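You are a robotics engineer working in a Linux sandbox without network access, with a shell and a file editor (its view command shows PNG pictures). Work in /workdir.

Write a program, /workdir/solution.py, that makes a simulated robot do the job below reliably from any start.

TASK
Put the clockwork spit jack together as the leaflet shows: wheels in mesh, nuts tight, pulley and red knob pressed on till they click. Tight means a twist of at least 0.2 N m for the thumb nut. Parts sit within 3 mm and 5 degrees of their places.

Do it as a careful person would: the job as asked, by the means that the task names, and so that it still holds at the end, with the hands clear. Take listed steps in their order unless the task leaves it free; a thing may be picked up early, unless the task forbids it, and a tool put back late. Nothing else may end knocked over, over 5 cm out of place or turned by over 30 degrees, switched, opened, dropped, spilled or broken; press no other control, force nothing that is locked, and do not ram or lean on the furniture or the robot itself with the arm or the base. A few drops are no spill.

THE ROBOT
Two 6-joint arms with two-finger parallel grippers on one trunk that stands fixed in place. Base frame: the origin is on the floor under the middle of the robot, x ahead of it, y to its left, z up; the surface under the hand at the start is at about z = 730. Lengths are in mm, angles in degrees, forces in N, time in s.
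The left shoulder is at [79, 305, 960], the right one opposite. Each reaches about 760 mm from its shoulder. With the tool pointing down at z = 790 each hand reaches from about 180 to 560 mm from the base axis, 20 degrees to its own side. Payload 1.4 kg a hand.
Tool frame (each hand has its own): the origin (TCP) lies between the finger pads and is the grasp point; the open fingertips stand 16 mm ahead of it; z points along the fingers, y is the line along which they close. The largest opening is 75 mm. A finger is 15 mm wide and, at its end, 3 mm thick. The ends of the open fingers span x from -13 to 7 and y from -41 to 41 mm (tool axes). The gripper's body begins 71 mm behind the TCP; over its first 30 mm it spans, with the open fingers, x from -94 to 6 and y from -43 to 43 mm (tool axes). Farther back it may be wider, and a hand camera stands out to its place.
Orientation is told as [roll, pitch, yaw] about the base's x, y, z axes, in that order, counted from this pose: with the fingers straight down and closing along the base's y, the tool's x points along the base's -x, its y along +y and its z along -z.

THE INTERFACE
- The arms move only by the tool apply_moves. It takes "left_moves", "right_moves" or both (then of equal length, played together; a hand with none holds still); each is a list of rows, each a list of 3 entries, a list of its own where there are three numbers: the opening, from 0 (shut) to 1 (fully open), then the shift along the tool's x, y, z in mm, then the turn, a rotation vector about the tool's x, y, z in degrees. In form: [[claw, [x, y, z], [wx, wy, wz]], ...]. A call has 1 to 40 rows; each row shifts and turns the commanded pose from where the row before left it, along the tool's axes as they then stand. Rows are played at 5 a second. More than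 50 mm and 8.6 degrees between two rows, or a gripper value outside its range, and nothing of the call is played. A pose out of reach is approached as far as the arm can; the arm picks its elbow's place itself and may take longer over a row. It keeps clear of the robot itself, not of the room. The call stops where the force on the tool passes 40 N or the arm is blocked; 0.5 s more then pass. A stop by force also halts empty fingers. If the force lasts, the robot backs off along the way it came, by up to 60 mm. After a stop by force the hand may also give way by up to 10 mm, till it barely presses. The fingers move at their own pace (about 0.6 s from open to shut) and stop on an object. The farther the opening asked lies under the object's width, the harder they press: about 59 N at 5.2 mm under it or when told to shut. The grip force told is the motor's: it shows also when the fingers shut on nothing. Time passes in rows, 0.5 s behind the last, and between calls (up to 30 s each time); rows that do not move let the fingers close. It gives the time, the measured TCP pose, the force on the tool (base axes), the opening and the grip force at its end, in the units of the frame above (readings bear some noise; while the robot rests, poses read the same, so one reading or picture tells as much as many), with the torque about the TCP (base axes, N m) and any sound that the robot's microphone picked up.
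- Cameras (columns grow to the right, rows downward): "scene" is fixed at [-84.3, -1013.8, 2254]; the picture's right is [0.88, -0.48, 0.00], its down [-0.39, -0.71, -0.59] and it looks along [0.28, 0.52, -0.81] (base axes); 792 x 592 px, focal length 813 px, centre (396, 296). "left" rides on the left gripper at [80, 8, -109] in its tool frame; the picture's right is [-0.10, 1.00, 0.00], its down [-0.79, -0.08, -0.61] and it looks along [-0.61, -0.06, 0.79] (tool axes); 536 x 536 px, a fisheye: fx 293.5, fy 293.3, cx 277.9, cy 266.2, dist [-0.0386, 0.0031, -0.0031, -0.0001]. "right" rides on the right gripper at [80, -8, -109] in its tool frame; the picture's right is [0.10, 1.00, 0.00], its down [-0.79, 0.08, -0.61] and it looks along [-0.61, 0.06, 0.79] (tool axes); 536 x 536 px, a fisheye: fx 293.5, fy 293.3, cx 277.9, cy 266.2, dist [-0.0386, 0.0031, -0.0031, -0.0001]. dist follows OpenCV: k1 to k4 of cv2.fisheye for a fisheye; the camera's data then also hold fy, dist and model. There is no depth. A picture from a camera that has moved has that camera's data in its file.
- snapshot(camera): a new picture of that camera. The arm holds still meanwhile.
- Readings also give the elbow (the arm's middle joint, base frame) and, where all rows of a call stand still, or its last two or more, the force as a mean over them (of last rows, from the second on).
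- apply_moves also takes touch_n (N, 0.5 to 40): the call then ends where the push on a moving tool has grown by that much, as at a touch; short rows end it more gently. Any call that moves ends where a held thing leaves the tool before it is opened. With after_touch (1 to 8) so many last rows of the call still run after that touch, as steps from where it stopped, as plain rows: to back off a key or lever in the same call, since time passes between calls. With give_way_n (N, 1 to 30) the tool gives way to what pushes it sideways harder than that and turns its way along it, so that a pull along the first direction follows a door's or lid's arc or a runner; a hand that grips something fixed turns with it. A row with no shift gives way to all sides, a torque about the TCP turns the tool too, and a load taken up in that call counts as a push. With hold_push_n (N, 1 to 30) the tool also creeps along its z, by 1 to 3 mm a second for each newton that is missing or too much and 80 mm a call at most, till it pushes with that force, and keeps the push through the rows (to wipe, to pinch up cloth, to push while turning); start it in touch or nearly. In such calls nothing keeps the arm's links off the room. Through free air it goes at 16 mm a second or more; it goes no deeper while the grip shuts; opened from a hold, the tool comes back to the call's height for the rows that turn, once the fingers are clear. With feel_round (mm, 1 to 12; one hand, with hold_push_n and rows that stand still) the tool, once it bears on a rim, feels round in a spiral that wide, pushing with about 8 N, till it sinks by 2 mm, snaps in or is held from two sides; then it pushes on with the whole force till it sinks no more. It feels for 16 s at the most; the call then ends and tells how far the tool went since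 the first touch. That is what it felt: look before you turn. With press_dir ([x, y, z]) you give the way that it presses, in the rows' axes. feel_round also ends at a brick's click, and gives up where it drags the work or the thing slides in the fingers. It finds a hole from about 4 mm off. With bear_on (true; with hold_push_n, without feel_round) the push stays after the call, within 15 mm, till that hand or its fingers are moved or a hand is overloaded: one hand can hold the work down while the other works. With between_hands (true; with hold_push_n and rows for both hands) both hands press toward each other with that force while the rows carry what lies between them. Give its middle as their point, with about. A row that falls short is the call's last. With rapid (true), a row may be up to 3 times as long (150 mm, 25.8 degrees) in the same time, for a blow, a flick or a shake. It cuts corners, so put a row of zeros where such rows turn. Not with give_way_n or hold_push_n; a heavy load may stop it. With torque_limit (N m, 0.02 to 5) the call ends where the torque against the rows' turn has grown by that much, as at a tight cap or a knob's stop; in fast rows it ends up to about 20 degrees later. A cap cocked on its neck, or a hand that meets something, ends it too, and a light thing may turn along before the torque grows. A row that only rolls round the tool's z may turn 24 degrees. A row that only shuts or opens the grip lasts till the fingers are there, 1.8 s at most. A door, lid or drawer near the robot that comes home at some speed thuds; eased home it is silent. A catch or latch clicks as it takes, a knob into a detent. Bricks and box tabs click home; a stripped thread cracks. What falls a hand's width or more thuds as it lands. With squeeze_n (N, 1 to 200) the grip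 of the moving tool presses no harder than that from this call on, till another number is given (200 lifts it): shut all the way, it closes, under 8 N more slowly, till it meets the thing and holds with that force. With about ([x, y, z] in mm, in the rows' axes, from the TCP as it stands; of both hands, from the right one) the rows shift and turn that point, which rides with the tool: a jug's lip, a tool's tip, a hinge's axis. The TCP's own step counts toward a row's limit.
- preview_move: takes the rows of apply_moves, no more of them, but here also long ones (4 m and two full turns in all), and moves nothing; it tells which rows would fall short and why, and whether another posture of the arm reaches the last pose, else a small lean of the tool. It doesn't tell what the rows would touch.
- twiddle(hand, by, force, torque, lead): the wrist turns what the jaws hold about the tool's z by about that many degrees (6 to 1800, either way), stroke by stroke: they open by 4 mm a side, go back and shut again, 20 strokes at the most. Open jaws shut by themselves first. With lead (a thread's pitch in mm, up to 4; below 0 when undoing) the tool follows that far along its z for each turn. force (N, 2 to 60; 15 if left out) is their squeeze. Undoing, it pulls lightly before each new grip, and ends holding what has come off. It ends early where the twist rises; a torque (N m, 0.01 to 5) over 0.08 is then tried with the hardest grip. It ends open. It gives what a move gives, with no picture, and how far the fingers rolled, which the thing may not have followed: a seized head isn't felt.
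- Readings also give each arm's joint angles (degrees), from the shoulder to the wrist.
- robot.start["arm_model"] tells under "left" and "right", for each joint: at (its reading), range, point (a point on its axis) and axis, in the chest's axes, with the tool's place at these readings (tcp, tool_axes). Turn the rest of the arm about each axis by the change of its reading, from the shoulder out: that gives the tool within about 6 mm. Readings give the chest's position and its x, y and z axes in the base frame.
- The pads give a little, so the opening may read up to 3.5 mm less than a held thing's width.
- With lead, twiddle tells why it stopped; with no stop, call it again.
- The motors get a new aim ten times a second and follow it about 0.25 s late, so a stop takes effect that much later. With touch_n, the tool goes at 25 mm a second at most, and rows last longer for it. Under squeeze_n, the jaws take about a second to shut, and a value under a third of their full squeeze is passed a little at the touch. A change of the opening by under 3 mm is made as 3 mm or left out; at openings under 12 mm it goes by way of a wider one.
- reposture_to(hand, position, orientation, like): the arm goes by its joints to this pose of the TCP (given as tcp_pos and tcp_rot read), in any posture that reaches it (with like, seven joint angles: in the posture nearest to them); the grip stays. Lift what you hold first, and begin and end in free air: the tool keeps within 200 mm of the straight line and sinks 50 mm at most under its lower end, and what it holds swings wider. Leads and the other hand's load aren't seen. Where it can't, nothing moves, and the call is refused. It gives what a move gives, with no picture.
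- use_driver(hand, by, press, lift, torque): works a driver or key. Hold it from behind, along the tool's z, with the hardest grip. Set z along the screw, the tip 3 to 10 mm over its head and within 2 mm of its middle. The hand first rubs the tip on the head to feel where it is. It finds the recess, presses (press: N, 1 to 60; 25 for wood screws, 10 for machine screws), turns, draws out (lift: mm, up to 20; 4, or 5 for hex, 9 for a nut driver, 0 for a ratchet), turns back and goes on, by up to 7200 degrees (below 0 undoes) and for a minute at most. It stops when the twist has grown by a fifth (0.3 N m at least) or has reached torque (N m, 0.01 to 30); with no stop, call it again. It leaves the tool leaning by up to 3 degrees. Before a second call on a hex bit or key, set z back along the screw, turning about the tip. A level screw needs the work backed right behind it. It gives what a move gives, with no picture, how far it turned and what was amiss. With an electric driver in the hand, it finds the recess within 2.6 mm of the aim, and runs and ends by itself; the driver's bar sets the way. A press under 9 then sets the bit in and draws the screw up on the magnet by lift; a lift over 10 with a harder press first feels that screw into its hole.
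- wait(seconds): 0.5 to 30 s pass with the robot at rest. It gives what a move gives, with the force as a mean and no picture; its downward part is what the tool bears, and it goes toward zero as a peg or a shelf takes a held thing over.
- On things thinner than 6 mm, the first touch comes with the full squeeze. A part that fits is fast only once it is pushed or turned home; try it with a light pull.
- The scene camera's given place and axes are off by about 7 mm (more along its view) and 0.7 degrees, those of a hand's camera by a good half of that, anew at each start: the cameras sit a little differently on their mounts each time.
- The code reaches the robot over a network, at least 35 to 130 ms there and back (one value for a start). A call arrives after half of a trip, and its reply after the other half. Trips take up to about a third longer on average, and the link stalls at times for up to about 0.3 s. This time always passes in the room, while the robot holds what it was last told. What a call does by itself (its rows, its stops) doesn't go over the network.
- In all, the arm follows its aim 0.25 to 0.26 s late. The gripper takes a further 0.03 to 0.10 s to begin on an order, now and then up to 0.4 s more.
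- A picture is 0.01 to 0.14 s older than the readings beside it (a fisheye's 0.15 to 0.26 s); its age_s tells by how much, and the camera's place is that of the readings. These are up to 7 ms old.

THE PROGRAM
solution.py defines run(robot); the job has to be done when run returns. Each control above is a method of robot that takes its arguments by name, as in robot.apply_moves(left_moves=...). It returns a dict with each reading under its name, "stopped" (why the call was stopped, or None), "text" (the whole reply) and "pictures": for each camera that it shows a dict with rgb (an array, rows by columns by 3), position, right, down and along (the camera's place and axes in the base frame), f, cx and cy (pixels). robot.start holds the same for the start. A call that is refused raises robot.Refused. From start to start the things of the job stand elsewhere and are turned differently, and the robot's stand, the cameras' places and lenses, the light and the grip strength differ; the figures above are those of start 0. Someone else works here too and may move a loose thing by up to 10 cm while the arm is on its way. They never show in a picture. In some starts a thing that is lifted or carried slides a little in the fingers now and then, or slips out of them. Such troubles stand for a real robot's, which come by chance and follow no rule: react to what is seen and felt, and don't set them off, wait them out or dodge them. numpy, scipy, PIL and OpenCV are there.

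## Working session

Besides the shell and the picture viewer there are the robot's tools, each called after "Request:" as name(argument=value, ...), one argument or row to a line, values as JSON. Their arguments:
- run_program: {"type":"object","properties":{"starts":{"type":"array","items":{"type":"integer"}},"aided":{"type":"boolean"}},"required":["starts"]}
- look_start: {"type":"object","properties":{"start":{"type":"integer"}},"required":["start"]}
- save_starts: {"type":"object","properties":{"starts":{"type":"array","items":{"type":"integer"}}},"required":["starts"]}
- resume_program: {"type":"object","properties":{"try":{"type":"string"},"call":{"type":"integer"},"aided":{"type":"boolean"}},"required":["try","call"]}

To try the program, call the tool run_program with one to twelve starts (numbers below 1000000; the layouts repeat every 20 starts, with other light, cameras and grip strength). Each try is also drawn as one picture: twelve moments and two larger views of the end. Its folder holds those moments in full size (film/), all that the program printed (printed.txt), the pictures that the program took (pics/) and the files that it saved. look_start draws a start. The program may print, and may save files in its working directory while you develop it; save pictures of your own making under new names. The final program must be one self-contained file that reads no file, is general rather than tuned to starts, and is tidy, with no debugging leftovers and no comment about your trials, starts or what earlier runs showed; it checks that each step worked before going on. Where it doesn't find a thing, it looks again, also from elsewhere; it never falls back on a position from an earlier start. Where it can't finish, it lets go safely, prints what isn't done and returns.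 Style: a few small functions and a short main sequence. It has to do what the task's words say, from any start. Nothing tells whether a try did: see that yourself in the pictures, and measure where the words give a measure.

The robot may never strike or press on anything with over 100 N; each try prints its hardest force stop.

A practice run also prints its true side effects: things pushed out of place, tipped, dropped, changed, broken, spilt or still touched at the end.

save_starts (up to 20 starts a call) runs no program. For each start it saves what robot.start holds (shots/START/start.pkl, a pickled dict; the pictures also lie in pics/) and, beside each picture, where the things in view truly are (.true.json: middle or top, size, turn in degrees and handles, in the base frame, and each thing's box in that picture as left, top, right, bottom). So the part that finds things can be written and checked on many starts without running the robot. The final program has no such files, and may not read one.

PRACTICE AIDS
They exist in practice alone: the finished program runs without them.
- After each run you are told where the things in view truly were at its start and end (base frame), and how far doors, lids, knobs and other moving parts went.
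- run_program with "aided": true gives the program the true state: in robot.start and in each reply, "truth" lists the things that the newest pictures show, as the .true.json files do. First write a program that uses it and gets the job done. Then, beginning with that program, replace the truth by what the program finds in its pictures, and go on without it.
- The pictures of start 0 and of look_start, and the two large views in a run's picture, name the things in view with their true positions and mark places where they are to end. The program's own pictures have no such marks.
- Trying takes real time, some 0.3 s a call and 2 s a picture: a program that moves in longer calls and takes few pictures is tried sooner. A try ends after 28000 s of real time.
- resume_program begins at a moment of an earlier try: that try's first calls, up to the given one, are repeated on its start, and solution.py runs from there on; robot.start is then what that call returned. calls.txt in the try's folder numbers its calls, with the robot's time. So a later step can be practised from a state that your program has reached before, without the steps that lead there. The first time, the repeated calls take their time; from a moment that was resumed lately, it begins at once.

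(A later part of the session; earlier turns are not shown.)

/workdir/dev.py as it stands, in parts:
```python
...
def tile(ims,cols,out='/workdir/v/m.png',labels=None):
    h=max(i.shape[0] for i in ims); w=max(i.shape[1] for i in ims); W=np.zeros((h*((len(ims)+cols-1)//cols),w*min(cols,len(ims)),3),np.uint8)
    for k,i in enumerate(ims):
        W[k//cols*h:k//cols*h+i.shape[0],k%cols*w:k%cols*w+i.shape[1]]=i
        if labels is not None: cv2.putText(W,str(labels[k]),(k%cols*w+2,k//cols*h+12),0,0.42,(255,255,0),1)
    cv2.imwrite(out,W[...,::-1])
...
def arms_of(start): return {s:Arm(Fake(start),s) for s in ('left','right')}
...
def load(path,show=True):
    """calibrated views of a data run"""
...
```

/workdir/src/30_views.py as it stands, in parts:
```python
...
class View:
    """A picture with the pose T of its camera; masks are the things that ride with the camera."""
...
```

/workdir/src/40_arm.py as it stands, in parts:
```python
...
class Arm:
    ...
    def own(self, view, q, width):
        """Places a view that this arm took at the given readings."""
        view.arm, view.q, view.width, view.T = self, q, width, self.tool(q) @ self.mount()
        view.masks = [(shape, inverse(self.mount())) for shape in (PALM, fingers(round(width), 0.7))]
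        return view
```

```bash
cd /workdir && cat src/60_bench.py src/65_plan.py src/70_handle.py src/75_seat.py
```

```text
# ---------------------------------------------------------------- what stands where, and ways round it

STRIDE = np.array([0.22, 0.22, 0.2, 0.16, 0.14, 0.13])    # rows for each degree of a joint


class Thing:
    def __init__(self, shape, T, kind=None):
        self.shape, self.T, self.kind, self.seat = shape, T, kind, None

    @property
    def middle(self):
        return carry(self.T, self.shape.middle)

    @property
    def body(self):
        return self.shape, self.T


class Relief:
    """The height of whatever stands on each square millimetre of the table, also as if all things were fatter."""
    FAT, LOW, SIZE = np.array([0, 1, 2, 3, 5, 8, 12, 20], np.float32), np.array([150, -800]), np.array([750, 1600])

    def __init__(self, things):
        top = np.full(self.SIZE, TABLE_TOP, np.float32)
        for thing in things:
            points = carry(thing.T, thing.shape.skin(1.0 if thing.shape.radius < 200 else 2.0))
            np.maximum.at(top.reshape(-1), self.cells(points), points[:, 2])
        layers = [cv2.morphologyEx(top, cv2.MORPH_CLOSE, np.ones((4, 4)), anchor=(2, 2))]
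        for grown in range(int(self.FAT[-1])):
            layers.append(cv2.dilate(layers[-1], cv2.getStructuringElement(cv2.MORPH_RECT if grown % 5 in (1, 3) else cv2.MORPH_CROSS, (3, 3))))
        self.tops = np.array([layers[int(fat)].reshape(-1) for fat in self.FAT])

    def cells(self, points):
        i, j = (np.clip(points[..., k] - (self.LOW[k] - 0.5), 0, self.SIZE[k] - 1).astype(np.int32) for k in (0, 1))
        return i * self.SIZE[1] + j

    def room(self, poses, points):
        """How far the points keep off everything, at each of the poses."""
        rooms = []
        for part in np.array_split(poses.astype(np.float32), len(poses) // 200 + 1):
            placed = carry_all(part, points.astype(np.float32))
            cells = self.cells(placed)
            rooms.append(np.max([np.minimum((placed[..., 2] - top[cells]).min(1), fat) for top, fat in zip(self.tops, self.FAT)], 0))
        return np.concatenate(rooms)

    def hand_room(self, poses, opening, held=None):
        """The same for a hand with its load, which is a shape and its pose in the tool's axes."""
        tips, rest = hand_points(round(opening))
        if held:
            tips = np.vstack([tips, carry(held[1], held[0].skin(4.0))])
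        return np.minimum(self.room(poses, tips), self.room(poses, rest) - 5)


@cache
def hand_points(opening):
    """Close-set points on the fingers' ends, and wide-set ones on the rest of the hand."""
    fine, coarse = fingers(opening).skin(3.5), np.vstack([fingers(opening).skin(9.0), WRIST.skin(16.0)])
    return fine[fine[:, 2] > -14], coarse[(coarse[:, 2] < -14) & (coarse[:, 2] > -200)]


def apart(A, B):
    """About how far two hands at these poses are from each other."""
    points = np.vstack([fingers(75).skin(25.0), WRIST.skin(25.0)])
    return cdist(carry(A, points), carry(B, points)).min() - 8


def eased(arm, T):
    """T, or where the arm can't reach it the nearest pose drawn in and leaning outward."""
    outward = unit((T[:3, 3] - arm.base) * [1, 1, 0])
    tries = np.array([nudged(T, np.r_[-k * outward, np.cross(outward, UP) * k / 2]) for k in range(0, 80, 4)])
    return tries[np.argmax(arm.ease(tries) > 1)]


class Bench:
    """The robot's picture of the table."""

    def __init__(self, robot):
        self.robot, self.arms = robot, [Arm(robot, "left"), Arm(robot, "right")]
        self.mat, self.frame, self.things, self.known = Thing(MAT_SHAPE, pose([490, 0, MAT_TOP])), None, [], (None, None)

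    def other(self, arm):
        return self.arms[arm is self.arms[0]]

    @property
    def seated(self):
        return [thing for thing in self.things if thing.seat]

    def jack(self):
        """The frame and what sits on it, as one shape."""
        return Shape(*[thing.shape.placed(inverse(self.frame.T) @ thing.T) for thing in [self.frame, *self.seated]])

    def move_jack(self, T):
        shift = level(T, self.frame.T[2, 3]) @ inverse(self.frame.T)
        for thing in [self.frame, *self.seated]:
            thing.T = shift @ thing.T

    def relief(self, without=None):
        things = [self.mat, Thing(LEAFLET, self.mat.T), Thing(PLATFORM, pose())] + [t for t in self.things if t is not without]
        mark = b"".join(t.T.tobytes() for t in things)
        if self.known[0] != mark:
            self.known = mark, Relief(things)
        return self.known[1]

    def route(self, arm, goal, held, opening):
        """A free path of joint angles to the goal: straight if it can be, else over the top."""
        relief, here, other = self.relief(), arm.tool(), self.other(arm).tool()
        need = min(14, *relief.hand_room(np.array([here, goal]), opening, held) - 1.0)
        space = min(40, apart(here, other) - 3, apart(goal, other) - 3)
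        perch = pose(arm.base + [330, 0, 40], leaning(0, 25))
        for between, height in product(([], [perch]), (0, 830, 860, 890, 920, 960, 1000)):
            try:
                over = [eased(arm, raised(T, max(0, height - T[2, 3]))) for T in (here, goal)]
                stops = [arm.joints, *arm.line(over[0], start=here)][:1 if over[0][2, 3] < here[2, 3] + 1 else None]
                stops += [arm.solve(T) for T in between + over[1:]] + (arm.line(goal, start=over[1]) if over[1][2, 3] > goal[2, 3] + 1 else [])
            except Stuck:
                continue
            path = [q for a, b in zip(stops, stops[1:]) for q in np.linspace(a, b, int(np.abs(b - a) @ STRIDE) + 2)[1:]]
            poses = np.array([arm.tool(q) for a, b in zip(stops[:1] + path, path) for q in ((2 * a + b) / 3, (a + 2 * b) / 3, b)])
            if relief.hand_room(poses, opening, held).min() >= need and min(apart(T, other) for T in poses[::3]) >= space:
                return path
        raise Stuck("there is no free way for the hand")

    def go(self, arm, goal, held=None, opening=None):
        """Takes the hand to the goal through free air."""
        if apart(goal, self.other(arm).tool()) < 25:
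            self.park(self.other(arm))
        for _ in range(3):
            path = self.route(arm, goal, held, max(arm.width, opening or 0))
            arm.follow(path + path[-1:], None if opening is None else opening / 75, free=True)
            if held and arm.empty:
                raise Stuck("the part has slipped out of the fingers")
            if np.linalg.norm(gap(arm.tool(), goal) * [1, 1, 1, 3, 3, 3]) < 25:
                return
        raise Stuck("the arm doesn't get to its place")

    def park(self, arm):
        """Takes a hand out of the other's way, if it isn't there."""
        side = np.sign(arm.base[1])
        goal = pose([300, side * 470, 930], leaning(side * 20, 10))
        if np.linalg.norm(gap(arm.tool(), goal)) > 30:
            self.go(arm, goal)

    def look_at(self, arm, target, offset, roll=0):
        """Takes a picture of the target from as near as can be to the place that lies off it by offset."""
        inward, poses, costs = unit((arm.base - target) * [1, 1, 0]), [], []
        for pull, rise, twist, aside in product(range(0, 161, 40), (0, 40, 80), range(-120, 121, 30), (0, 15, 30)):
            eye = target + offset + pull * inward + rise * UP
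            R = leaning(heading(-inward) + twist, 0)
            R = swing(R @ turn([0, 1, 0], aside - 36)[:, 2], unit(target - eye)) @ R
            poses.append(pose(eye - R @ arm.lens[:3, 3], R))
            costs.append(pull + 1.5 * rise + aside + abs(twist - roll) / 3)
        poses, ease = np.array(poses), arm.ease(np.array(poses))
        order = [k for k in np.argsort(costs + 400 / np.maximum(ease, 1)) if ease[k] > 6][:60]
        for T in poses[order][self.relief().hand_room(poses[order], 75) > 11][:5] if order else []:
            with suppress(Stuck):
                self.go(arm, T, opening=75)
                return arm.look()
        raise Stuck("the hand finds no place to look from")
# ---------------------------------------------------------------- choosing grasps

Move = namedtuple("Move", "arm grasp start end final cost")    # start and end are the part's poses
PICK_GAP, DROP_GAP = 13, 6    # by how much the fingers open wider than the part
TO_WRIST = unit(np.array([-44.0, 0, -215]))    # a push along this line doesn't bend the wrist
REGRASP = 4.0                 # what one more move costs


def hardship(arm, relief, kind, poses, spare, rise, upright):
    """How awkward each grasp of a part is at each of the poses."""
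    tools = poses[None] @ np.array([grasp.T for grasp in kind.grasps])[:, None]
    cost = np.full(tools.shape[:2], np.inf)
    for width in {grasp.width for grasp in kind.grasps}:
        ok = np.array([grasp.width == width for grasp in kind.grasps])[:, None] & (tools[..., 2, 2] < -0.3) & (np.abs(tools[..., 2, 1]) < 0.55)
        ok[ok] = carry_all(tools[ok], WRIST.corners[::2])[..., 2].min(1) > TABLE_TOP + 6
        ease = np.minimum(arm.ease(tools[ok]), arm.ease(pose([0, 0, rise]) @ tools[ok]) + 2)
        ok[ok] = ease > 4
        ease, room, tool = ease[ease > 4], relief.hand_room(tools[ok], width + spare), tools[ok]
        aslant = 1 - (tool[:, 2, :3] @ TO_WRIST) ** 2
        cost[ok] = np.where(room >= 0.9, (12 / ease) ** 2 + 2 / np.maximum(room, 0.9) + upright * aslant + 8 * tool[:, 2, 1] ** 2, np.inf)
    return cost


def choices(bench, relief, kind, poses, spare, rise, extra=0.0, upright=1.0):
    """For each arm and grasp: the cost at the best of some poses that do equally well, and that pose."""
    cost = np.concatenate([hardship(arm, relief, kind, poses, spare, rise, upright) for arm in bench.arms]) + extra
    return cost.min(1), poses[cost.argmin(1)]


def resting(shape, spot, R):
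    """The pose in which a thing with these axes touches down with its middle over the spot."""
    middle = R @ shape.middle
    return pose([spot[0] - middle[0], spot[1] - middle[1], spot[2] - (shape.corners @ R[2]).min()], R)


def rests(kind, spots):
    """The ways to lay a part down on the spots: poses that do equally well, also a little tilted, and their extra costs."""
    axes = [turn(UP, yaw) for yaw in np.arange(0, 360 / len(kind.spins), 30)]
    axes += [turn(UP, yaw) @ ON_EDGE for yaw in range(0, 360, 30) if kind.lying]
    tilts = (0, -12, 12) if kind.lying and kind is not pillar else (0,)
    for spot, R in product(spots, axes):
        spins = [spin[:3, :3] for spin in kind.spins if R[2, 2] > 0.5 or abs((R @ spin[:3, :3])[2, 1]) < 0.1 or kind is ratchet]
        yield (np.array([resting(kind.shape, spot, R @ spin @ turn([0, 1, 0], tilt)) for tilt in tilts for spin in spins]),
               np.repeat(np.abs(tilts) / 8, len(spins)))


def plan(bench, thing, goals, rise, spots):
    """The first move on the easiest way to bring a part to one of the goals, if need be by way of the spots."""
    kind, flaws = thing.kind, np.tile([grasp.flaw for grasp in thing.kind.grasps], 2)
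    first, starts = choices(bench, bench.relief(), kind, thing.T @ kind.spins, PICK_GAP, 25)
    relief = bench.relief(without=thing)
    last, ends = choices(bench, relief, kind, np.concatenate([T @ kind.spins for T in goals]), DROP_GAP, rise, upright=1 if kind is frame else 25)
    onward, final = last, np.ones(len(last), bool)
    if (first + flaws + last).min() > 2.5 * REGRASP:
        stages = [(choices(bench, relief, kind, poses, DROP_GAP, 25, extra), choices(bench, relief, kind, poses[extra == 0], PICK_GAP, 25)[0])
                  for poses, extra in rests(kind, spots())]
        for _ in range(3):
            for (put, poses), take in stages:
                cost = put + REGRASP + (take + flaws + onward).min()
                ends, final, onward = np.where((cost < onward)[:, None, None], poses, ends), final & (cost >= onward), np.minimum(cost, onward)
    best = np.argmin(first + flaws + onward)
    if not np.isfinite(first[best] + onward[best]):
        raise Stuck(f"no grasp brings the {kind.name} to its place")
    arm, grasp = divmod(best, len(kind.grasps))
    return Move(bench.arms[arm], kind.grasps[grasp], starts[best], ends[best], final[best], (first + flaws + onward)[best])


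def free_spot(bench, wish, half, without=None):
    """The level place on the table or the mat, with these half sizes and room round it, that lies nearest to a wish."""
    top = bench.relief(without).tops[0].reshape(Relief.SIZE)[::2, ::2]
    cells = np.stack(np.indices(top.shape), -1) * 2.0 + Relief.LOW
    on_table = (np.abs(carry(inverse(bench.mat.T), np.dstack([cells, top]))[..., :2]) < TABLE_HALF - half).all(-1)
    window = np.ones(np.add(half, 1).astype(int))
    high, low = cv2.dilate(top, window), cv2.erode(top, window)
    cost = np.where(on_table & (high - low < 1) & (high < MAT_TOP + 1), np.linalg.norm((cells - wish) * [1, 0.5], axis=-1), np.inf)
    best = np.unravel_index(cost.argmin(), cost.shape)
    return np.r_[cells[best], top[best]]
# ---------------------------------------------------------------- picking up and putting down

IN_HAND = np.array([2.0, 0.5, 1.0, 0.7, 1.0, 1.0])    # doubts on a part's pose just after it was taken, in the tool's axes


def bodies_near(bench, point, without=None, reach=110):
    return [t.body for t in bench.things if t is not without and np.linalg.norm(t.middle - point) < reach + t.shape.radius]


def bear(arm, thing, held, push=0.0):
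    """Lets the hand bear a part's weight, less a downward push."""
    arm.load = (thing.kind.weight - push) * UP, carry(held, thing.shape.middle if push == 0 else np.zeros(3))


def between_pads(held, grasp):
    """A part's pose in the tool's axes once the pads have squared it."""
    held = pose(R=swing(held[:3, :3] @ grasp.T[:3, 1], np.array([0, 1.0, 0]))) @ held
    return pose([0, -carry(held, grasp.T[:3, 3])[1], 0]) @ held


def pick(bench, thing, move):
    """Takes a part up; gives its pose in the tool's axes."""
    arm, grasp, kind = move.arm, move.grasp, thing.kind
    tool = move.start @ grasp.T
    bench.go(arm, raised(tool, 25), opening=grasp.width + PICK_GAP)
    view = arm.look()
    T, score, _ = fit(kind.shape, move.start, [view], np.array([4, 4, 0.8, 0.3, 0.3, 4]), blockers=bodies_near(bench, thing.middle, thing))
    say('pick', kind.name, arm.side, round(score, 2), gap(T, move.start)); snap(view, thing.middle, kind.shape.radius + 25, [(kind.shape, T)], f'pick {score:.2f}')
    thing.T = T = kind.nearest(T, move.start)
    tool = T @ grasp.T
    arm.settle(raised(tool, 12), 1.5)
    arm.move(tool, 4)
    say('at', arm.settle(tool, 1.5, tries=3), arm.bias)
    arm.grip(0, squeeze_n=60)
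    if abs(arm.width + 1.5 - grasp.width) > 3.5:
        arm.grip(grasp.width + PICK_GAP)
        arm.move(raised(tool, 30))
        raise Stuck(f"the fingers missed the {kind.name}")
    held = between_pads(inverse(arm.tool()) @ T, grasp)
    bear(arm, thing, held)
    bench.things.remove(thing)
    arm.move(raised(tool, 25), 6)
    return in_hand(bench, arm, thing, held, arm.look(), IN_HAND)[0]


def in_hand(bench, arm, thing, held, view, spread):
    """Measures a held part's pose in the tool's axes; also gives how well it fits."""
    tool = view.T @ inverse(arm.mount())
    T, score, H = fit(thing.shape, tool @ held, [view], trust_about(tool @ held, tool, spread))
    say('in hand', round(score, 2), gap(inverse(tool) @ T, held))
    snap(view, T[:3, 3], thing.shape.radius + 30, [(thing.shape, T)] + [t.body for t in bench.things if t.seat or t is bench.frame], f'hand {score:.2f}')
    return inverse(tool) @ T, score


def let_go(bench, arm, thing, held, rise=25):
    """Opens the fingers a little and lifts the hand off the part."""
    arm.load = np.zeros(3), np.zeros(3)
    arm.follow([arm.joints])
    thing.T = arm.tool() @ held
    bench.things.append(thing)
    arm.grip(arm.width + 2 + DROP_GAP)
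    arm.move(raised(arm.tool(), rise), 6)


def put_down(bench, thing, move, held):
    """Sets a held part down on the table."""
    arm = move.arm
    bench.go(arm, raised(move.end, 20) @ inverse(held), (thing.shape, held))
    held = in_hand(bench, arm, thing, held, arm.look(), 3 * IN_HAND)[0]
    end = thing.kind.nearest(move.end, arm.tool() @ held)
    arm.move(raised(end, 8) @ inverse(held), 5)
    arm.move(raised(end, -4) @ inverse(held), 2)
    say('down', gap(arm.tool() @ held, end))
    let_go(bench, arm, thing, held)
# ---------------------------------------------------------------- putting parts on their pegs

CATCH = 1.6    # how far off a peg's tip a bore still slips over it


def seat_pose(frame_pose, seat, yaw=0.0):
    return frame_pose @ pose([*seat.at, seat.height], turn(UP, yaw))


def find_jack(bench, view, blockers=()):
    """The frame's pose as one view shows it."""
    trust = trust_about(bench.frame.T, view.T, [1.5, 1.5, 1.5, 0.3, 0.3, 0.3])
    spread = np.linalg.inv(trust) + np.diag(np.square([5, 5, 0, 0, 0, 3]))
    T, score, _ = fit(bench.jack(), bench.frame.T, [view], np.linalg.inv(spread), (6, 4, 3, 2, 1.5, 1, 1, 0.7, 0.7), blockers)
    say('jack', round(score, 2), gap(T, bench.frame.T))
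    bench.move_jack(T)
    return T


def hover(bench, arm, thing, held, goal, lead):
    """Hangs a held part over its peg; gives its pose in the tool's axes and the pose it is to end in."""
    place = inverse(bench.frame.T) @ goal
    bench.go(arm, raised(goal, lead + 9) @ inverse(held), (thing.shape, held))
    view = arm.look()
    goal = find_jack(bench, view, [(thing.shape, arm.tool() @ held)]) @ place
    held = in_hand(bench, arm, thing, held, view, IN_HAND / 2)[0]
    return held, thing.kind.nearest(goal, arm.tool() @ held)


def steer(arm, held, goal, offset, step=3.0):
    """Moves a held part toward an offset from its goal; gives the offset that it gets to."""
    arm.move(pose(offset) @ goal @ inverse(held), step)
    return (arm.tool() @ held - goal)[:3, 3]


def tap_in(arm, held, tip):
    """Taps a part on its peg's tip, each time at the likeliest place not yet tried, till it slips over it."""
    grid = np.stack(np.meshgrid(*[np.arange(-6, 6.1, 0.5)] * 2), -1)
    odds, rim = 1 / (1 + (grid ** 2).sum(-1) / 8) ** 3, 0.0
    for _ in range(20):
        wish = grid.reshape(-1, 2)[cv2.GaussianBlur(odds, (0, 0), 2).argmax()]
        steer(arm, held, tip, [*wish, rim + 4])
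        arm.settle(pose([*wish, rim + 3]) @ tip @ inverse(held), 1.0, held[:3, 3], 2)
        at = steer(arm, held, tip, [*wish, rim - 5], 2)
        if at[2] < rim - 2:
            at = steer(arm, held, tip, [*at[:2], rim - 8], 2)
        say('tap', wish, at, arm.force)
        if at[2] < min(rim, 0) - 4 and np.linalg.norm(at[:2]) < 6:
            return at
        rim = np.clip(at[2], -3, 3)
        odds *= 1 - 0.9 * np.exp(-((grid - at[:2]) ** 2).sum(-1) ** 2 / CATCH ** 4)
    raise Stuck("the part doesn't find its peg")


def slide_home(arm, held, goal, at):
    """Lowers a part along its peg, turning it to and fro where it catches."""
    for twist in (0, 8, -8, 16, -16, 0):
        turned = goal @ pose(R=turn(UP, twist))
        for height in np.r_[np.arange(at[2] - 12, 6, -12), -4]:
            at = steer(arm, held, turned, [*at[:2] * 0.7, height])
            say('slide', twist, height, at, arm.force)
            if at[2] > height + 4:
                break
        if at[2] < 1.5:
            return
    raise Stuck("the part doesn't go home")


def sweep(bench, arm, thing, grip):
    """The longest run of free tool poses that go clockwise round a part, 10 degrees apart."""
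    poses = np.array([thing.T @ pose(R=turn(UP, -angle)) @ grip for angle in range(0, 720, 10)])
    free = (arm.ease(poses) > 5) & (bench.relief(without=thing).hand_room(poses, 36) > 1.5)
    ends = np.flatnonzero(np.diff(np.r_[0, free, 0])).reshape(-1, 2)
    first, last = ends[np.diff(ends).argmax()]
    return poses[first:min(last, first + 24)]
```

```bash
cd /workdir && cat t/common.py t/e5.py t/e6.py t/data2.py dev.py build.py sheet.py; ls runs; ls runs/025_start0 runs/025_start0/pics | head -120
```

```text
import pickle,time,sys,io,glob,traceback
np.set_printoptions(precision=1,suppress=True,linewidth=200)
G=globals()
class Rec:
    def __init__(s,robot,n=0): s.r=robot; s.start=robot.start; s.Refused=robot.Refused; s.n=n; s.f=open('log.txt','w',buffering=1); s.truth=robot.start.get('truth') or []; G['LOG']=s
    def say(s,*a): print(f'[{s.n}]',*a,file=s.f)
    def __getattr__(s,name):
        def call(**k):
            r=getattr(s.r,name)(**k); s.n+=name!='preview_move'
            if r.get('truth'): s.truth=r['truth']
            if name!='snapshot':
                side=k.get('hand') or ('left' if 'left_moves' in k else 'right'); o={a:b for a,b in k.items() if 'moves' not in a}
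                extra=[l for l in r['text'].split('\n') if l and 'joints allow' not in l and not l.startswith(('left_','right_','clock','chest','truth'))]
                s.say(name[:5],side[0],len(k.get(side+'_moves',[])),o or '',r.get(side+'_tcp_pos'),'F',r.get(side+'_wrist_force'),'M',r.get(side+'_torque'),'w',r.get(side+'_gripper_width'),r.get(side+'_gripper_force'),' | '.join(extra)[:400])
            return r
        return call
def say(*a): LOG.say('##',*a)
class Pk(pickle.Pickler):
    def persistent_id(s,o):
        if isinstance(o,(Rec,)): return 'LOG'
        if isinstance(o,(type,Shape)) or type(o).__name__=='Kind':
            for k,v in G.items():
                if v is o: return k
class Upk(pickle.Unpickler):
    def persistent_load(s,k): return G[k]
def keep(name,o):
    if hasattr(o,'known'): o.known=(None,None)
    Pk(open(f'{name}.pk','wb')).dump((LOG.n,o)); say('checkpoint',name)
def back(robot,path):
    Rec(robot); LOG.n,o=Upk(open(path,'rb')).load(); return o
def tp(p,pitch,yaw,roll=0): return pose(p,turn(UP,yaw)@turn([0,1,0],-pitch)@turn(UP,roll)@FINGERS_DOWN)
def viewpose(a,target,dist,pitch,side=0,roll=0,off=8):
    az=heading(np.array(target)-a.base)+side
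    T=tp([0,0,0],pitch,az,roll); d=T[:3,:3]@[-np.sin(np.radians(off)),0,np.cos(np.radians(off))]
    T[:3,3]=np.array(target)-d*dist-T[:3,:3]@a.lens[:3,3]
    return T
NAMES={'spring barrel':barrel,'large wheel':large_wheel,'small wheel':small_wheel,'fan fly':fly,'steel pillar':pillar,'brass bridge':bridge,'ratchet':ratchet,'steel pawl':pawl,'winding key':key,'bronze bell':bell,'thumb nut':nut,'boxwood pulley':pulley,'bell knob':knob}
def absorb(B,th):
    for t in th:
        k=NAMES.get(t['name'])
        if k is None or any(x.kind is k and np.linalg.norm(x.middle-carry(B.W,t['centre']))<12 for x in B.things): continue
        R=turn(UP,t['yaw']); B.things.append(Thing(k.shape,B.W@pose(t['centre']-R@k.shape.middle,R),k)); B.things[-1].tilt=t.get('tilt',0)
def setup(robot):
    B=Bench(Rec(robot)); th=robot.start['truth']; t=[t for t in th if t['name']=='jack frame'][0]; c=np.array(t['centre'],float); F0=pose([*c[:2],MAT_TOP],turn(UP,t['yaw']))
    br=[t for t in th if 'bridge' in t['name']][0]['centre']; B.mat.T=pose([br[0]-41,br[1]+324,MAT_TOP]); B.W=np.eye(4); absorb(B,th)
    B.frame=Thing(FRAME,F0,frame); B.things.append(B.frame); V=[]; S=[]
    for a in B.arms: B.park(a)
    for a in B.arms:
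        B.go(a,tp([470,a.base[1]*1.1,900],10,0)); vs=[a.look()]; absorb(B,LOG.truth); a.grip(15); vs.append(a.look()); find_mount(a,vs); n=0
        for dist,pitch,side,roll in [(300,15,0,0),(230,40,20,0),(260,20,0,-50),(330,45,0,50),(230,35,-25,30),(400,20,0,0),(260,55,0,-30),(380,60,20,10),(220,50,-20,-10),(300,35,0,-40),(350,35,-20,60),(250,5,0,40),(420,45,-10,0),(300,60,-20,20)]:
            T=viewpose(a,c-[0,0,20],dist,pitch,side,roll,14)
            if n>=6 or a.ease(T[None])[0]<6 or B.relief().hand_room(T[None],20)[0]<15: continue
            B.go(a,T); V.append(a.look()); n+=1; absorb(B,LOG.truth)
        B.park(a)
    for v in V:
        T,sc,H=find_frame(v.arm.own(v,v.q,v.width))
        if sc>.45: S.append((v,inverse(v.T)@T,H))
    for it in range(3):
        F,m,sd=calibrate(B.arms,S); old={x[0]:x[1] for x in S}; R=[sight(v.arm.own(v,v.q,v.width),[F]+([v.T@old[v]] if v in old else [])) for v in V]; S=[r[0] for r in R if r[1]>.45]
    F,m,sd=calibrate(B.arms,S); B.W=F@inverse(F0); B.mat.T=B.W@B.mat.T; say('calib',m,len(B.things))
    for t in B.things: t.T=B.W@t.T
    return B
_note=Arm.note; WR=[]
def note(s,r):
    _note(s,r)
    if hasattr(s,'aim'): s._r=(s.q,np.r_[s.force,r[s.side+'_torque']])
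Arm.note=note
_play=Arm.play
def play(s,aims,*a,**k):
    q0=s.q; r=_play(s,aims,*a,**k); WR.append((s.side,q0,aims[-1],s.q,s._r[1],s.rates(s.q)[1],s.effort(s.q),r,k)); pickle.dump(WR,open('wr.pk','wb')); return r
Arm.play=play
def snap(v,c,half,things,name):
    c=np.array(c,float); z=unit(c-v.eye); x=unit(np.cross(z,UP)) if abs(z[2])<0.97 else unit(np.cross(v.T[:3,1],z)); y=np.cross(z,x); scale=200/half
    a,b=np.meshgrid((np.arange(400)-200)/scale,(np.arange(400)-200)/scale); im=cv2.remap(v.rgb,v.project(c+a[...,None]*x+b[...,None]*y).astype(np.float32),None,cv2.INTER_CUBIC)
    im=(255*(im/255)**.65).astype(np.uint8); L=np.linalg.norm(c-v.eye)
    for k,(s,T) in enumerate(things):
        for p in v.trace(s,T,[t for j,t in enumerate(things) if j!=k],2.5)[0]-v.eye:
            u=int(round(p@x/(p@z)*L*scale+200)); w=int(round(p@y/(p@z)*L*scale+200))
            if 0<=u<399 and 0<=w<399: im[w:w+2,u:u+2]=[(0,255,0),(255,0,255),(0,255,255),(255,0,0)][k%4]
    cv2.putText(im,f'{LOG.n} {name}',(2,14),0,.5,(255,255,0),1); G['NS']=G.get('NS',0)+1; cv2.imwrite(f'x{NS:03d}.jpg',im[...,::-1])
def goals_of(B,seat): return [seat_pose(B.frame.T,seat,y) for y in seat.yaws]
def spots_of(B,thing): return lambda:[free_spot(B,np.array([320,y]),np.array([50,50]),thing) for y in (270,-270)]
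def refresh(B):
    for t in B.things: t.kind=[k for k in KINDS if k.name==t.kind.name][0]
def fetch(B,seat):
    th=min([t for t in B.things if t.kind is seat.kind and not t.seat],key=lambda t:getattr(t,'tilt',0))
    while True:
        m=plan(B,th,goals_of(B,seat),seat.lead+9,spots_of(B,th)); a=m.arm; say('plan',th.kind.name,a.side,round(m.cost,1),m.final,m.grasp.T[:3,2],m.grasp.T[:3,3])
        held=pick(B,th,m)
        if m.final: break
        put_down(B,th,m,held)
    held,goal=hover(B,a,th,held,m.end,seat.lead); return a,th,held,goal
def done(B,a,th,held,goal,seat):
    say('end',gap(a.tool()@held,goal)); let_go(B,a,th,held,30); th.seat=seat; th.T=seat_pose(B.frame.T,seat,heading((inverse(B.frame.T)@th.T)[:3,0]) if len(th.kind.spins)>1 else seat.yaws[0])
    v=a.look(); snap(v,th.middle,max(45,th.shape.radius+10),[th.body],'done')
def probe(a,held,tip,deep=-7):
    for wish in [(0,0),(2,0),(0,2),(-2,0),(0,-2),(1,1),(4,0)]:
        steer(a,held,tip,[*wish,4]); a.settle(pose([*wish,3])@tip@inverse(held),1.0,held[:3,3],2)
        at=steer(a,held,tip,[*wish,deep],2); say('tap',wish,at,a.force)
def tru(a,n): a.look(); say([(t['name'],t['foot_top_z'],t['tilt']) for t in LOG.truth if n in t['name']])
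def press(a,th,held,goal,at):
    for f in (3,6,10,14,18,22,26,30):
        bear(a,th,held,f); at=steer(a,held,goal,[*at[:2],at[2]-1]); say('press',f,at,a.force,a.reply.get('sound'))
        if 'heard' in a.reply['text']: break
    bear(a,th,held); at=steer(a,held,goal,at); say(at,a.force); at2=steer(a,held,goal,at+3*UP); say('pull',at2,a.force); steer(a,held,goal,at)
def run(robot):
    B=back(robot,'/workdir/runs/023_start13/s14.pk'); refresh(B)
    seat=SEATS[15]; a,th,held,goal=fetch(B,seat._replace(lead=37)); probe(a,held,raised(goal,seat.lead),-5)
    at=tap_in(a,held,raised(goal,seat.lead)); at=steer(a,held,goal,[*at[:2],-4]); say(at,a.force); done(B,a,th,held,goal,seat); keep('s15',B); tru(a,'bell')
    seat=SEATS[16]; a,th,held,goal=fetch(B,seat); keep('hov',(B,a,th,held,goal)); probe(a,held,raised(goal,seat.lead))
    at=tap_in(a,held,raised(goal,seat.lead+1)); press(a,th,held,goal,at+(seat.lead+1)*UP); done(B,a,th,held,goal,seat); tru(a,'l')
def run(robot):
    B=Bench(Rec(robot)); log=[]; truth={}
    B.things.append(Thing(Shape(block(250,700,-700,700,730,840,MAT)),pose()))
    def rec(tag,v):
        log.append(dict(tag=tag,side=v.arm.side,q=v.q,width=v.width,n=LOG.n,truth=LOG.truth)); return v
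    V=[]
    for a in B.arms:
        s=np.sign(a.base[1]); v=rec('claw',B.look_at(a,np.array([540,s*120,742]),np.array([-170,s*60,290]))); a.grip(15); v2=rec('claw',a.look()); find_mount(a,[v,v2]); V.append(a.own(v,v.q,v.width))
    F,sc,_=max((find_frame(v) for v in V),key=lambda b:b[1]); say('frame',sc,F[:3,3]); c=F[:3,3]
    for a in B.arms:
        s=np.sign(a.base[1]); B.park(B.other(a))
        for off,roll in [((-120,120,250),-60),((-220,0,200),0),((-100,-60,260),60),((-40,200,230),60),((-200,150,330),-30),((-60,40,240),-90)]:
            try: rec('frame',B.look_at(a,c+[0,0,20],np.array(off)*[1,s,1],roll*s))
            except Stuck as e: say(e)
        for k,(y,x) in enumerate([(60,-150),(60,10),(230,10),(230,-150),(400,-150),(400,10)]):
            for dy in (-110,110)[::1-2*(k%2)]:
                try: rec('survey',B.look_at(a,np.array([c[0]+x,c[1]+s*y,742]),np.array([-70,s*dy,245])))
                except Stuck as e: say(e)
    st={k:v for k,v in robot.start.items()}
    pickle.dump((st,log),open('log2.pkl','wb'))
import glob,pickle,sys,json,time
import numpy as np,cv2
np.set_printoptions(precision=2,suppress=True,linewidth=200)
import os
if os.path.exists("/workdir/v/m.png"): os.remove("/workdir/v/m.png")
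for _f in sorted(glob.glob('/workdir/src/[0-8]*.py')): exec(compile(open(_f).read(),_f,'exec'))
def crop(v,c,half=50,scale=5,things=(),blockers=(),gamma=0.75,aspect=1.0,dots=True):
    """upright pinhole crop around world point c with model edges drawn"""
    c=np.array(c,float); z=unit(c-v.eye); x=unit(np.cross(z,UP)) if abs(z[2])<0.97 else unit(np.cross(z,-v.T[:3,1])*-1); y=np.cross(z,x)
    H=int(2*half*scale); W=int(H*aspect)
    a,b=np.meshgrid((np.arange(W)-W/2)/scale,(np.arange(H)-H/2)/scale)
    im=cv2.remap(v.rgb,v.project(c+a[...,None]*x+b[...,None]*y).astype(np.float32),None,cv2.INTER_CUBIC)
    im=(255*(im/255)**gamma).astype(np.uint8); L=np.linalg.norm(c-v.eye)
    for k,(s,T) in enumerate(things):
        P=v.trace(s,T,[t for j,t in enumerate(things) if j!=k]+list(blockers),2.0)[0]-v.eye
        for p in P:
            u=int(round((p@x/(p@z)*L*scale+W/2))); w=int(round((p@y/(p@z)*L*scale+H/2)))
            if 0<=u<W-1 and 0<=w<H-1: im[w:w+(2 if scale>3 else 1),u:u+(2 if scale>3 else 1)]=[(0,255,0),(255,0,255),(0,255,255),(255,0,0)][k%4]
    return im
def tile(ims,cols,out='/workdir/v/m.png',labels=None):
    h=max(i.shape[0] for i in ims); w=max(i.shape[1] for i in ims); W=np.zeros((h*((len(ims)+cols-1)//cols),w*min(cols,len(ims)),3),np.uint8)
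    for k,i in enumerate(ims):
        W[k//cols*h:k//cols*h+i.shape[0],k%cols*w:k%cols*w+i.shape[1]]=i
        if labels is not None: cv2.putText(W,str(labels[k]),(k%cols*w+2,k//cols*h+12),0,0.42,(255,255,0),1)
    cv2.imwrite(out,W[...,::-1])
def edge_ids(shape,T,eye,spacing):
    a,b,n1,n2=shape.edges.transpose(1,0,2); look=carry(inverse(T),eye)-a
    one,two=(look*n1).sum(1)>0,(look*n2).sum(1)>0; ids=np.nonzero((one!=two)|(shape.sharp&one))[0]
    ends=np.cumsum(np.linalg.norm(np.cross((b-a)[ids],unit(look[ids])),axis=1)); at=np.arange(spacing/2,ends[-1],spacing); i=np.searchsorted(ends,at)
    return ids[i],1-(ends[i]-at)/np.diff(np.r_[0,ends])[i]
def fit_dims(make,x,obs,blurs=(2,1.5,1,1,.7,.7,.7),prior=2.0,free=None,cams=False):
    """make(x)->Shape ; obs: list of [T, [views], dof(6)] ; fits x and each T (and view poses if cams)"""
    x=np.array(x,float); x0=x.copy(); n=len(x); free=np.arange(n) if free is None else np.array(free)
    for blur in blurs:
        m=len(free); cache={}
        def shapes(key):
            if key not in cache:
                mk=(lambda y:make(y)) if key is None else (lambda y:make(y,key))
                S=mk(x); cache[key]=S,[(mk(x+0.01*np.eye(n)[j]).edges[:,:2]-S.edges[:,:2])*100 for j in free]
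            return cache[key]
        groups=[(o,[v]) for o in obs for v in o[1]] if cams else [(o,o[1]) for o in obs]
        Hs=np.eye(m)/prior**2; gs=(x0-x)[free]/prior**2; back=[]; tot=[0,0]
        for o,vs in groups:
            T=o[0]; H=np.zeros((m+6,m+6)); g=np.zeros(m+6)
            for v in vs:
                S,dS=shapes(getattr(v,'key',None))
                size=np.linalg.norm(carry(T,S.middle)-v.eye)/v.focal[0]; ids,sh=edge_ids(S,T,v.eye,2*size)
                P=carry(T,S.edges[ids,0]*(1-sh[:,None])+S.edges[ids,1]*sh[:,None]); ok=v.sees(P,[(S,T)]+list(o[3] if len(o)>3 else []))
                if getattr(v,'ok',None) is not None: ok&=sample(v.ok,v.project(P)[None])[0]>250
                if ok.sum()<8: continue
                ids,sh=ids[ok],sh[ok]; P=P[ok]; al=unit(S.edges[ids,1]-S.edges[ids,0])@T[:3,:3].T
                px=v.project(P); rt=v.project(P+0.01*np.eye(3)[:,None])*100-px*100; nr=unit(np.einsum('kni,nk->ni',rt,al))[:,::-1]*[1,-1]; rt=np.einsum('kni,ni->nk',rt,nr)
                off,cl=v.edges_near(px,nr,int(3*blur+1)); od=cl*np.exp(-.5*(off/blur)**2); w=od.sum(1)/(od.sum(1)+.25); ms=(od*off).sum(1)/(od.sum(1)+1e-9)
                Jd=np.array([(((d[ids,0]*(1-sh[:,None])+d[ids,1]*sh[:,None])@T[:3,:3].T)*rt).sum(1) for d in dS]).reshape(m,len(ids)).T
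                J=np.c_[Jd,rt,np.radians(np.cross(P-T[:3,3],rt))]; sc=J.T*w/(2*blur)**2; H+=sc@J; g+=sc@ms; tot[0]+=od.max(1).sum(); tot[1]+=len(P)
            H[m:,m:]+=np.diag(1/np.array(o[2],float)**2); Hi=np.linalg.inv(H[m:,m:])
            Hs+=H[:m,:m]-H[:m,m:]@Hi@H[m:,:m]; gs+=g[:m]-H[:m,m:]@Hi@g[m:]; back.append((o,vs,Hi,H[m:,:m],g[m:]))
        dx=np.linalg.solve(Hs,gs); x[free]+=dx
        for o,vs,Hi,B,g in back:
            T2=nudged(o[0],Hi@(g-B@dx))
            if cams: vs[0].T=o[0]@inverse(T2)@vs[0].T
            else: o[0]=T2
    print('score',tot[0]/tot[1],'sd',np.sqrt(np.diag(np.linalg.inv(Hs))))
    return x
class Fake:
    def __init__(s,start): s.start=start
def arms_of(start): return {s:Arm(Fake(start),s) for s in ('left','right')}
def gridim(im,u0,v0,sc,step=10,su=1,sv=1):
    im=im.copy()
    for k in range(-300,301,step):
        u=int((k-u0)*sc*su); v=int((k-v0)*sc*sv)
        if 0<=u<im.shape[1]: im[::3,u]=(0,255,0); cv2.putText(im,str(k),(u+1,10),0,0.35,(0,255,255),1)
        if 0<=v<im.shape[0]: im[v,::3]=(0,255,0); cv2.putText(im,str(k),(1,v-1),0,0.35,(0,255,255),1)
    return im

def load(path,show=True):
    """calibrated views of a data run"""
    st,log=pickle.load(open(path+'/log.pkl','rb')); A=arms_of(st)
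    for l in log: l['v']=A[l['side']].own(View(l['pic']),l['q'],l['width'])
    for side,a in A.items(): find_mount(a,[l['v'] for l in log if l['tag']=='claw' and l['side']==side])
    S=[]; V=[l['v'] for l in log if l['tag']=='frame']
    for v in V:
        v.arm.own(v,v.q,v.width); T,sc,H=find_frame(v)
        if sc>.45: S.append((v,inverse(v.T)@T,H))
    for it in range(3):
        F,m,sd=calibrate(list(A.values()),S); old={s[0]:s[1] for s in S}; R=[sight(v.arm.own(v,v.q,v.width),[F]+([v.T@old[v]] if v in old else [])) for v in V]; S=[r[0] for r in R if r[1]>.45]
    F,m,sd=calibrate(list(A.values()),S)
    if show: print(path,F[:3,3],turn_of(F)[2:],[(t['centre'],t['yaw']) for t in st['truth'] if 'frame' in t['name']],'\n',m,np.array([r[1] for r in R]),'\n',A['left'].fault,A['right'].fault)
    for l in log: A[l['side']].own(l['v'],l['q'],l['width'])
    return st,log,A,F,S
def truthW(st,F):
    t=[t for t in st['truth'] if 'frame' in t['name']][0]; return F@inverse(pose([*t['centre'][:2],742],turn(UP,t['yaw'])))
def partviews(runs=('009_start3','009_start13','008_start3','008_start13','008_start12','008_start8')):
    f='/workdir/v/pv.pkl'; out=[]
    for r in runs:
        st,log,A,F,S=load('/workdir/runs/'+r,False); W=truthW(st,F)
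        for t in st['truth']:
            c=carry(W,t['centre']); vs=sorted([l['v'] for l in log if l['v'].sees(c[None])[0] and l['v'].inside(l['v'].project(c),25)],key=lambda v:np.linalg.norm(v.eye-c))
            out.append(dict(run=r,name=t['name'],c=c,yaw=t['yaw']+heading(W[:3,0]),tilt=t.get('tilt',0),views=vs,t=t))
    return out
#!/usr/bin/env python3
"""build.py [test.py] : concatenates src (and a test's run) into solution.py"""
import glob,sys
parts=[open(f).read().strip('\n') for f in sorted(glob.glob('/workdir/src/*.py'))]
parts+=[open(f).read() for f in sys.argv[1:]]
open('/workdir/solution.py','w').write('\n\n\n'.join(parts)+'\n')
import sys,glob,cv2
from dev import tile
f=sorted(glob.glob(f'/workdir/runs/{sys.argv[1]}/x*.jpg')); sl=eval('slice('+sys.argv[2].replace(':',',')+')') if len(sys.argv)>2 else slice(None)
f=f[sl]; n=len(f); sc=1 if n<=12 else .75 if n<=24 else .6; cols=4 if n<=12 else 6 if n<=24 else 8
tile([cv2.resize(cv2.imread(x)[...,::-1],None,fx=sc,fy=sc,interpolation=cv2.INTER_AREA) for x in f],cols); print(n)
002_start0
003_start0
004_start0
005_start0
005_start1
005_start2
005_start3
006_start12
006_start2
006_start3
007_start0
008_start12
008_start13
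008_start3
008_start8
009_start13
009_start3
009_start9
010_start13
011_start13
012_start13
013_start13
014_start13
015_start13
016_start13
017_start13
018_start13
019_start13
020_start13
021_start13
022_start13
023_start13
024_start13
025_start0
025_start5
025_start7
runs/025_start0:
calls.txt
film
film.png
log.txt
log2.pkl
pics
printed.txt
solution.py
wr.pk

runs/025_start0/pics:
000_left.json
000_left.png
000_right.json
000_right.png
000_scene.json
000_scene.png
003_left.json
003_left.png
005_left.json
005_left.png
008_right.json
008_right.png
010_right.json
010_right.png
015_left.json
015_left.png
018_left.json
018_left.png
020_left.json
020_left.png
023_left.json
023_left.png
027_left.json
027_left.png
030_left.json
030_left.png
034_left.json
034_left.png
037_left.json
037_left.png
039_left.json
039_left.png
042_left.json
042_left.png
044_left.json
044_left.png
047_left.json
047_left.png
049_left.json
049_left.png
052_left.json
052_left.png
054_left.json
054_left.png
057_left.json
057_left.png
059_left.json
059_left.png
062_left.json
062_left.png
068_right.json
068_right.png
070_right.json
070_right.png
073_right.json
073_right.png
075_right.json
075_right.png
078_right.json
078_right.png
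080_right.json
080_right.png
083_right.json
083_right.png
085_right.json
085_right.png
088_right.json
088_right.png
090_right.json
090_right.png
092_right.json
092_right.png
095_right.json
095_right.png
097_right.json
097_right.png
099_right.json
099_right.png
102_right.json
102_right.png
104_right.json
104_right.png
106_right.json
106_right.png
109_right.json
109_right.png
```

```bash
cd /workdir && grep '##' runs/025_start*/log.txt; cat runs/025_start0/pics/034_left.json; tail -3 runs/025_start0/calls.txt; cat >> dev.py <<'EOF'
def load2(path):
    """raw views of a data2 run"""
    st,log=pickle.load(open(path+'/log2.pkl','rb')); A=arms_of(st)
    for l in log:
        b=f"{path}/pics/{l['n']:03d}_{l['side']}"; p=dict(st['pictures'][l['side']]); p['rgb']=cv2.imread(b+'.png')[...,::-1].copy()
        l['v']=A[l['side']].own(View(p),l['q'],l['width'])
    return st,log,A
EOF
cat > _t.py <<'EOF'
from dev import *
st,log,A=load2('runs/025_start5')
L=[l for l in log if l['tag']=='survey']
tile([cv2.resize(l['v'].rgb,None,fx=.6,fy=.6,interpolation=cv2.INTER_AREA) for l in L],6,labels=[l['n'] for l in L])
EOF
python3 _t.py
```

```text
runs/025_start0/log.txt:[8] ## frame 0.7290338578464141 [ 505.7 -134.2  748.3]
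runs/025_start5/log.txt:[8] ## frame 0.6867695230484269 [534.8 -21.8 725.5]
runs/025_start7/log.txt:[8] ## frame 0.5799097113978314 [642.2 -62.6 745.7]
{"position": [238.1, -122.1, 992.0], "right": [-0.496, 0.8588, -0.1282], "down": [0.5767, 0.4362, 0.6907], "along": [0.6491, 0.2686, -0.7117], "f": 293.5, "cx": 277.9, "cy": 266.2, "fy": 293.3, "dist": [-0.0386, 0.0031, -0.0031, -0.0001], "model": "fisheye", "age_s": 0.176}83 220.5 s snapshot
84 227.8 s apply_moves
85 227.8 s snapshot[ WARN:0@0.289] global loadsave.cpp:275 findDecoder imread_('runs/025_start5/pics/002_left.png'): can't open/read file: check file path/integrity
Traceback (most recent call last):
  File "/workdir/_t.py", line 2, in <module>
    st,log,A=load2('runs/025_start5')
             ~~~~~^^^^^^^^^^^^^^^^^^^
  File "/workdir/dev.py", line 105, in load2
    b=f"{path}/pics/{l['n']:03d}_{l['side']}"; p=dict(st['pictures'][l['side']]); p['rgb']=cv2.imread(b+'.png')[...,::-1].copy()
                                                                                           ~~~~~~~~~~~~~~~~~~~~^^^^^^^^^^
TypeError: 'NoneType' object is not subscriptable
```

View /workdir/v/m.png

```text
The path /workdir/v/m.png does not exist. Please provide a valid path.
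```

```bash
cd /workdir && python3 - <<'EOF'
s=open('dev.py').read()
s=s.replace("""    for l in log:
        b=f"{path}/pics/{l['n']:03d}_{l['side']}"; p=dict(st['pictures'][l['side']]); p['rgb']=cv2.imread(b+'.png')[...,::-1].copy()""","""    fs=[f for f in sorted(glob.glob(path+'/pics/*.png')) if '/000_' not in f]; assert len(fs)==len(log)
    for l,f in zip(log,fs):
        p=dict(st['pictures'][l['side']]); p['rgb']=cv2.imread(f)[...,::-1].copy()""")
open('dev.py','w').write(s)
EOF
python3 _t.py
```

```text
(no output)
```

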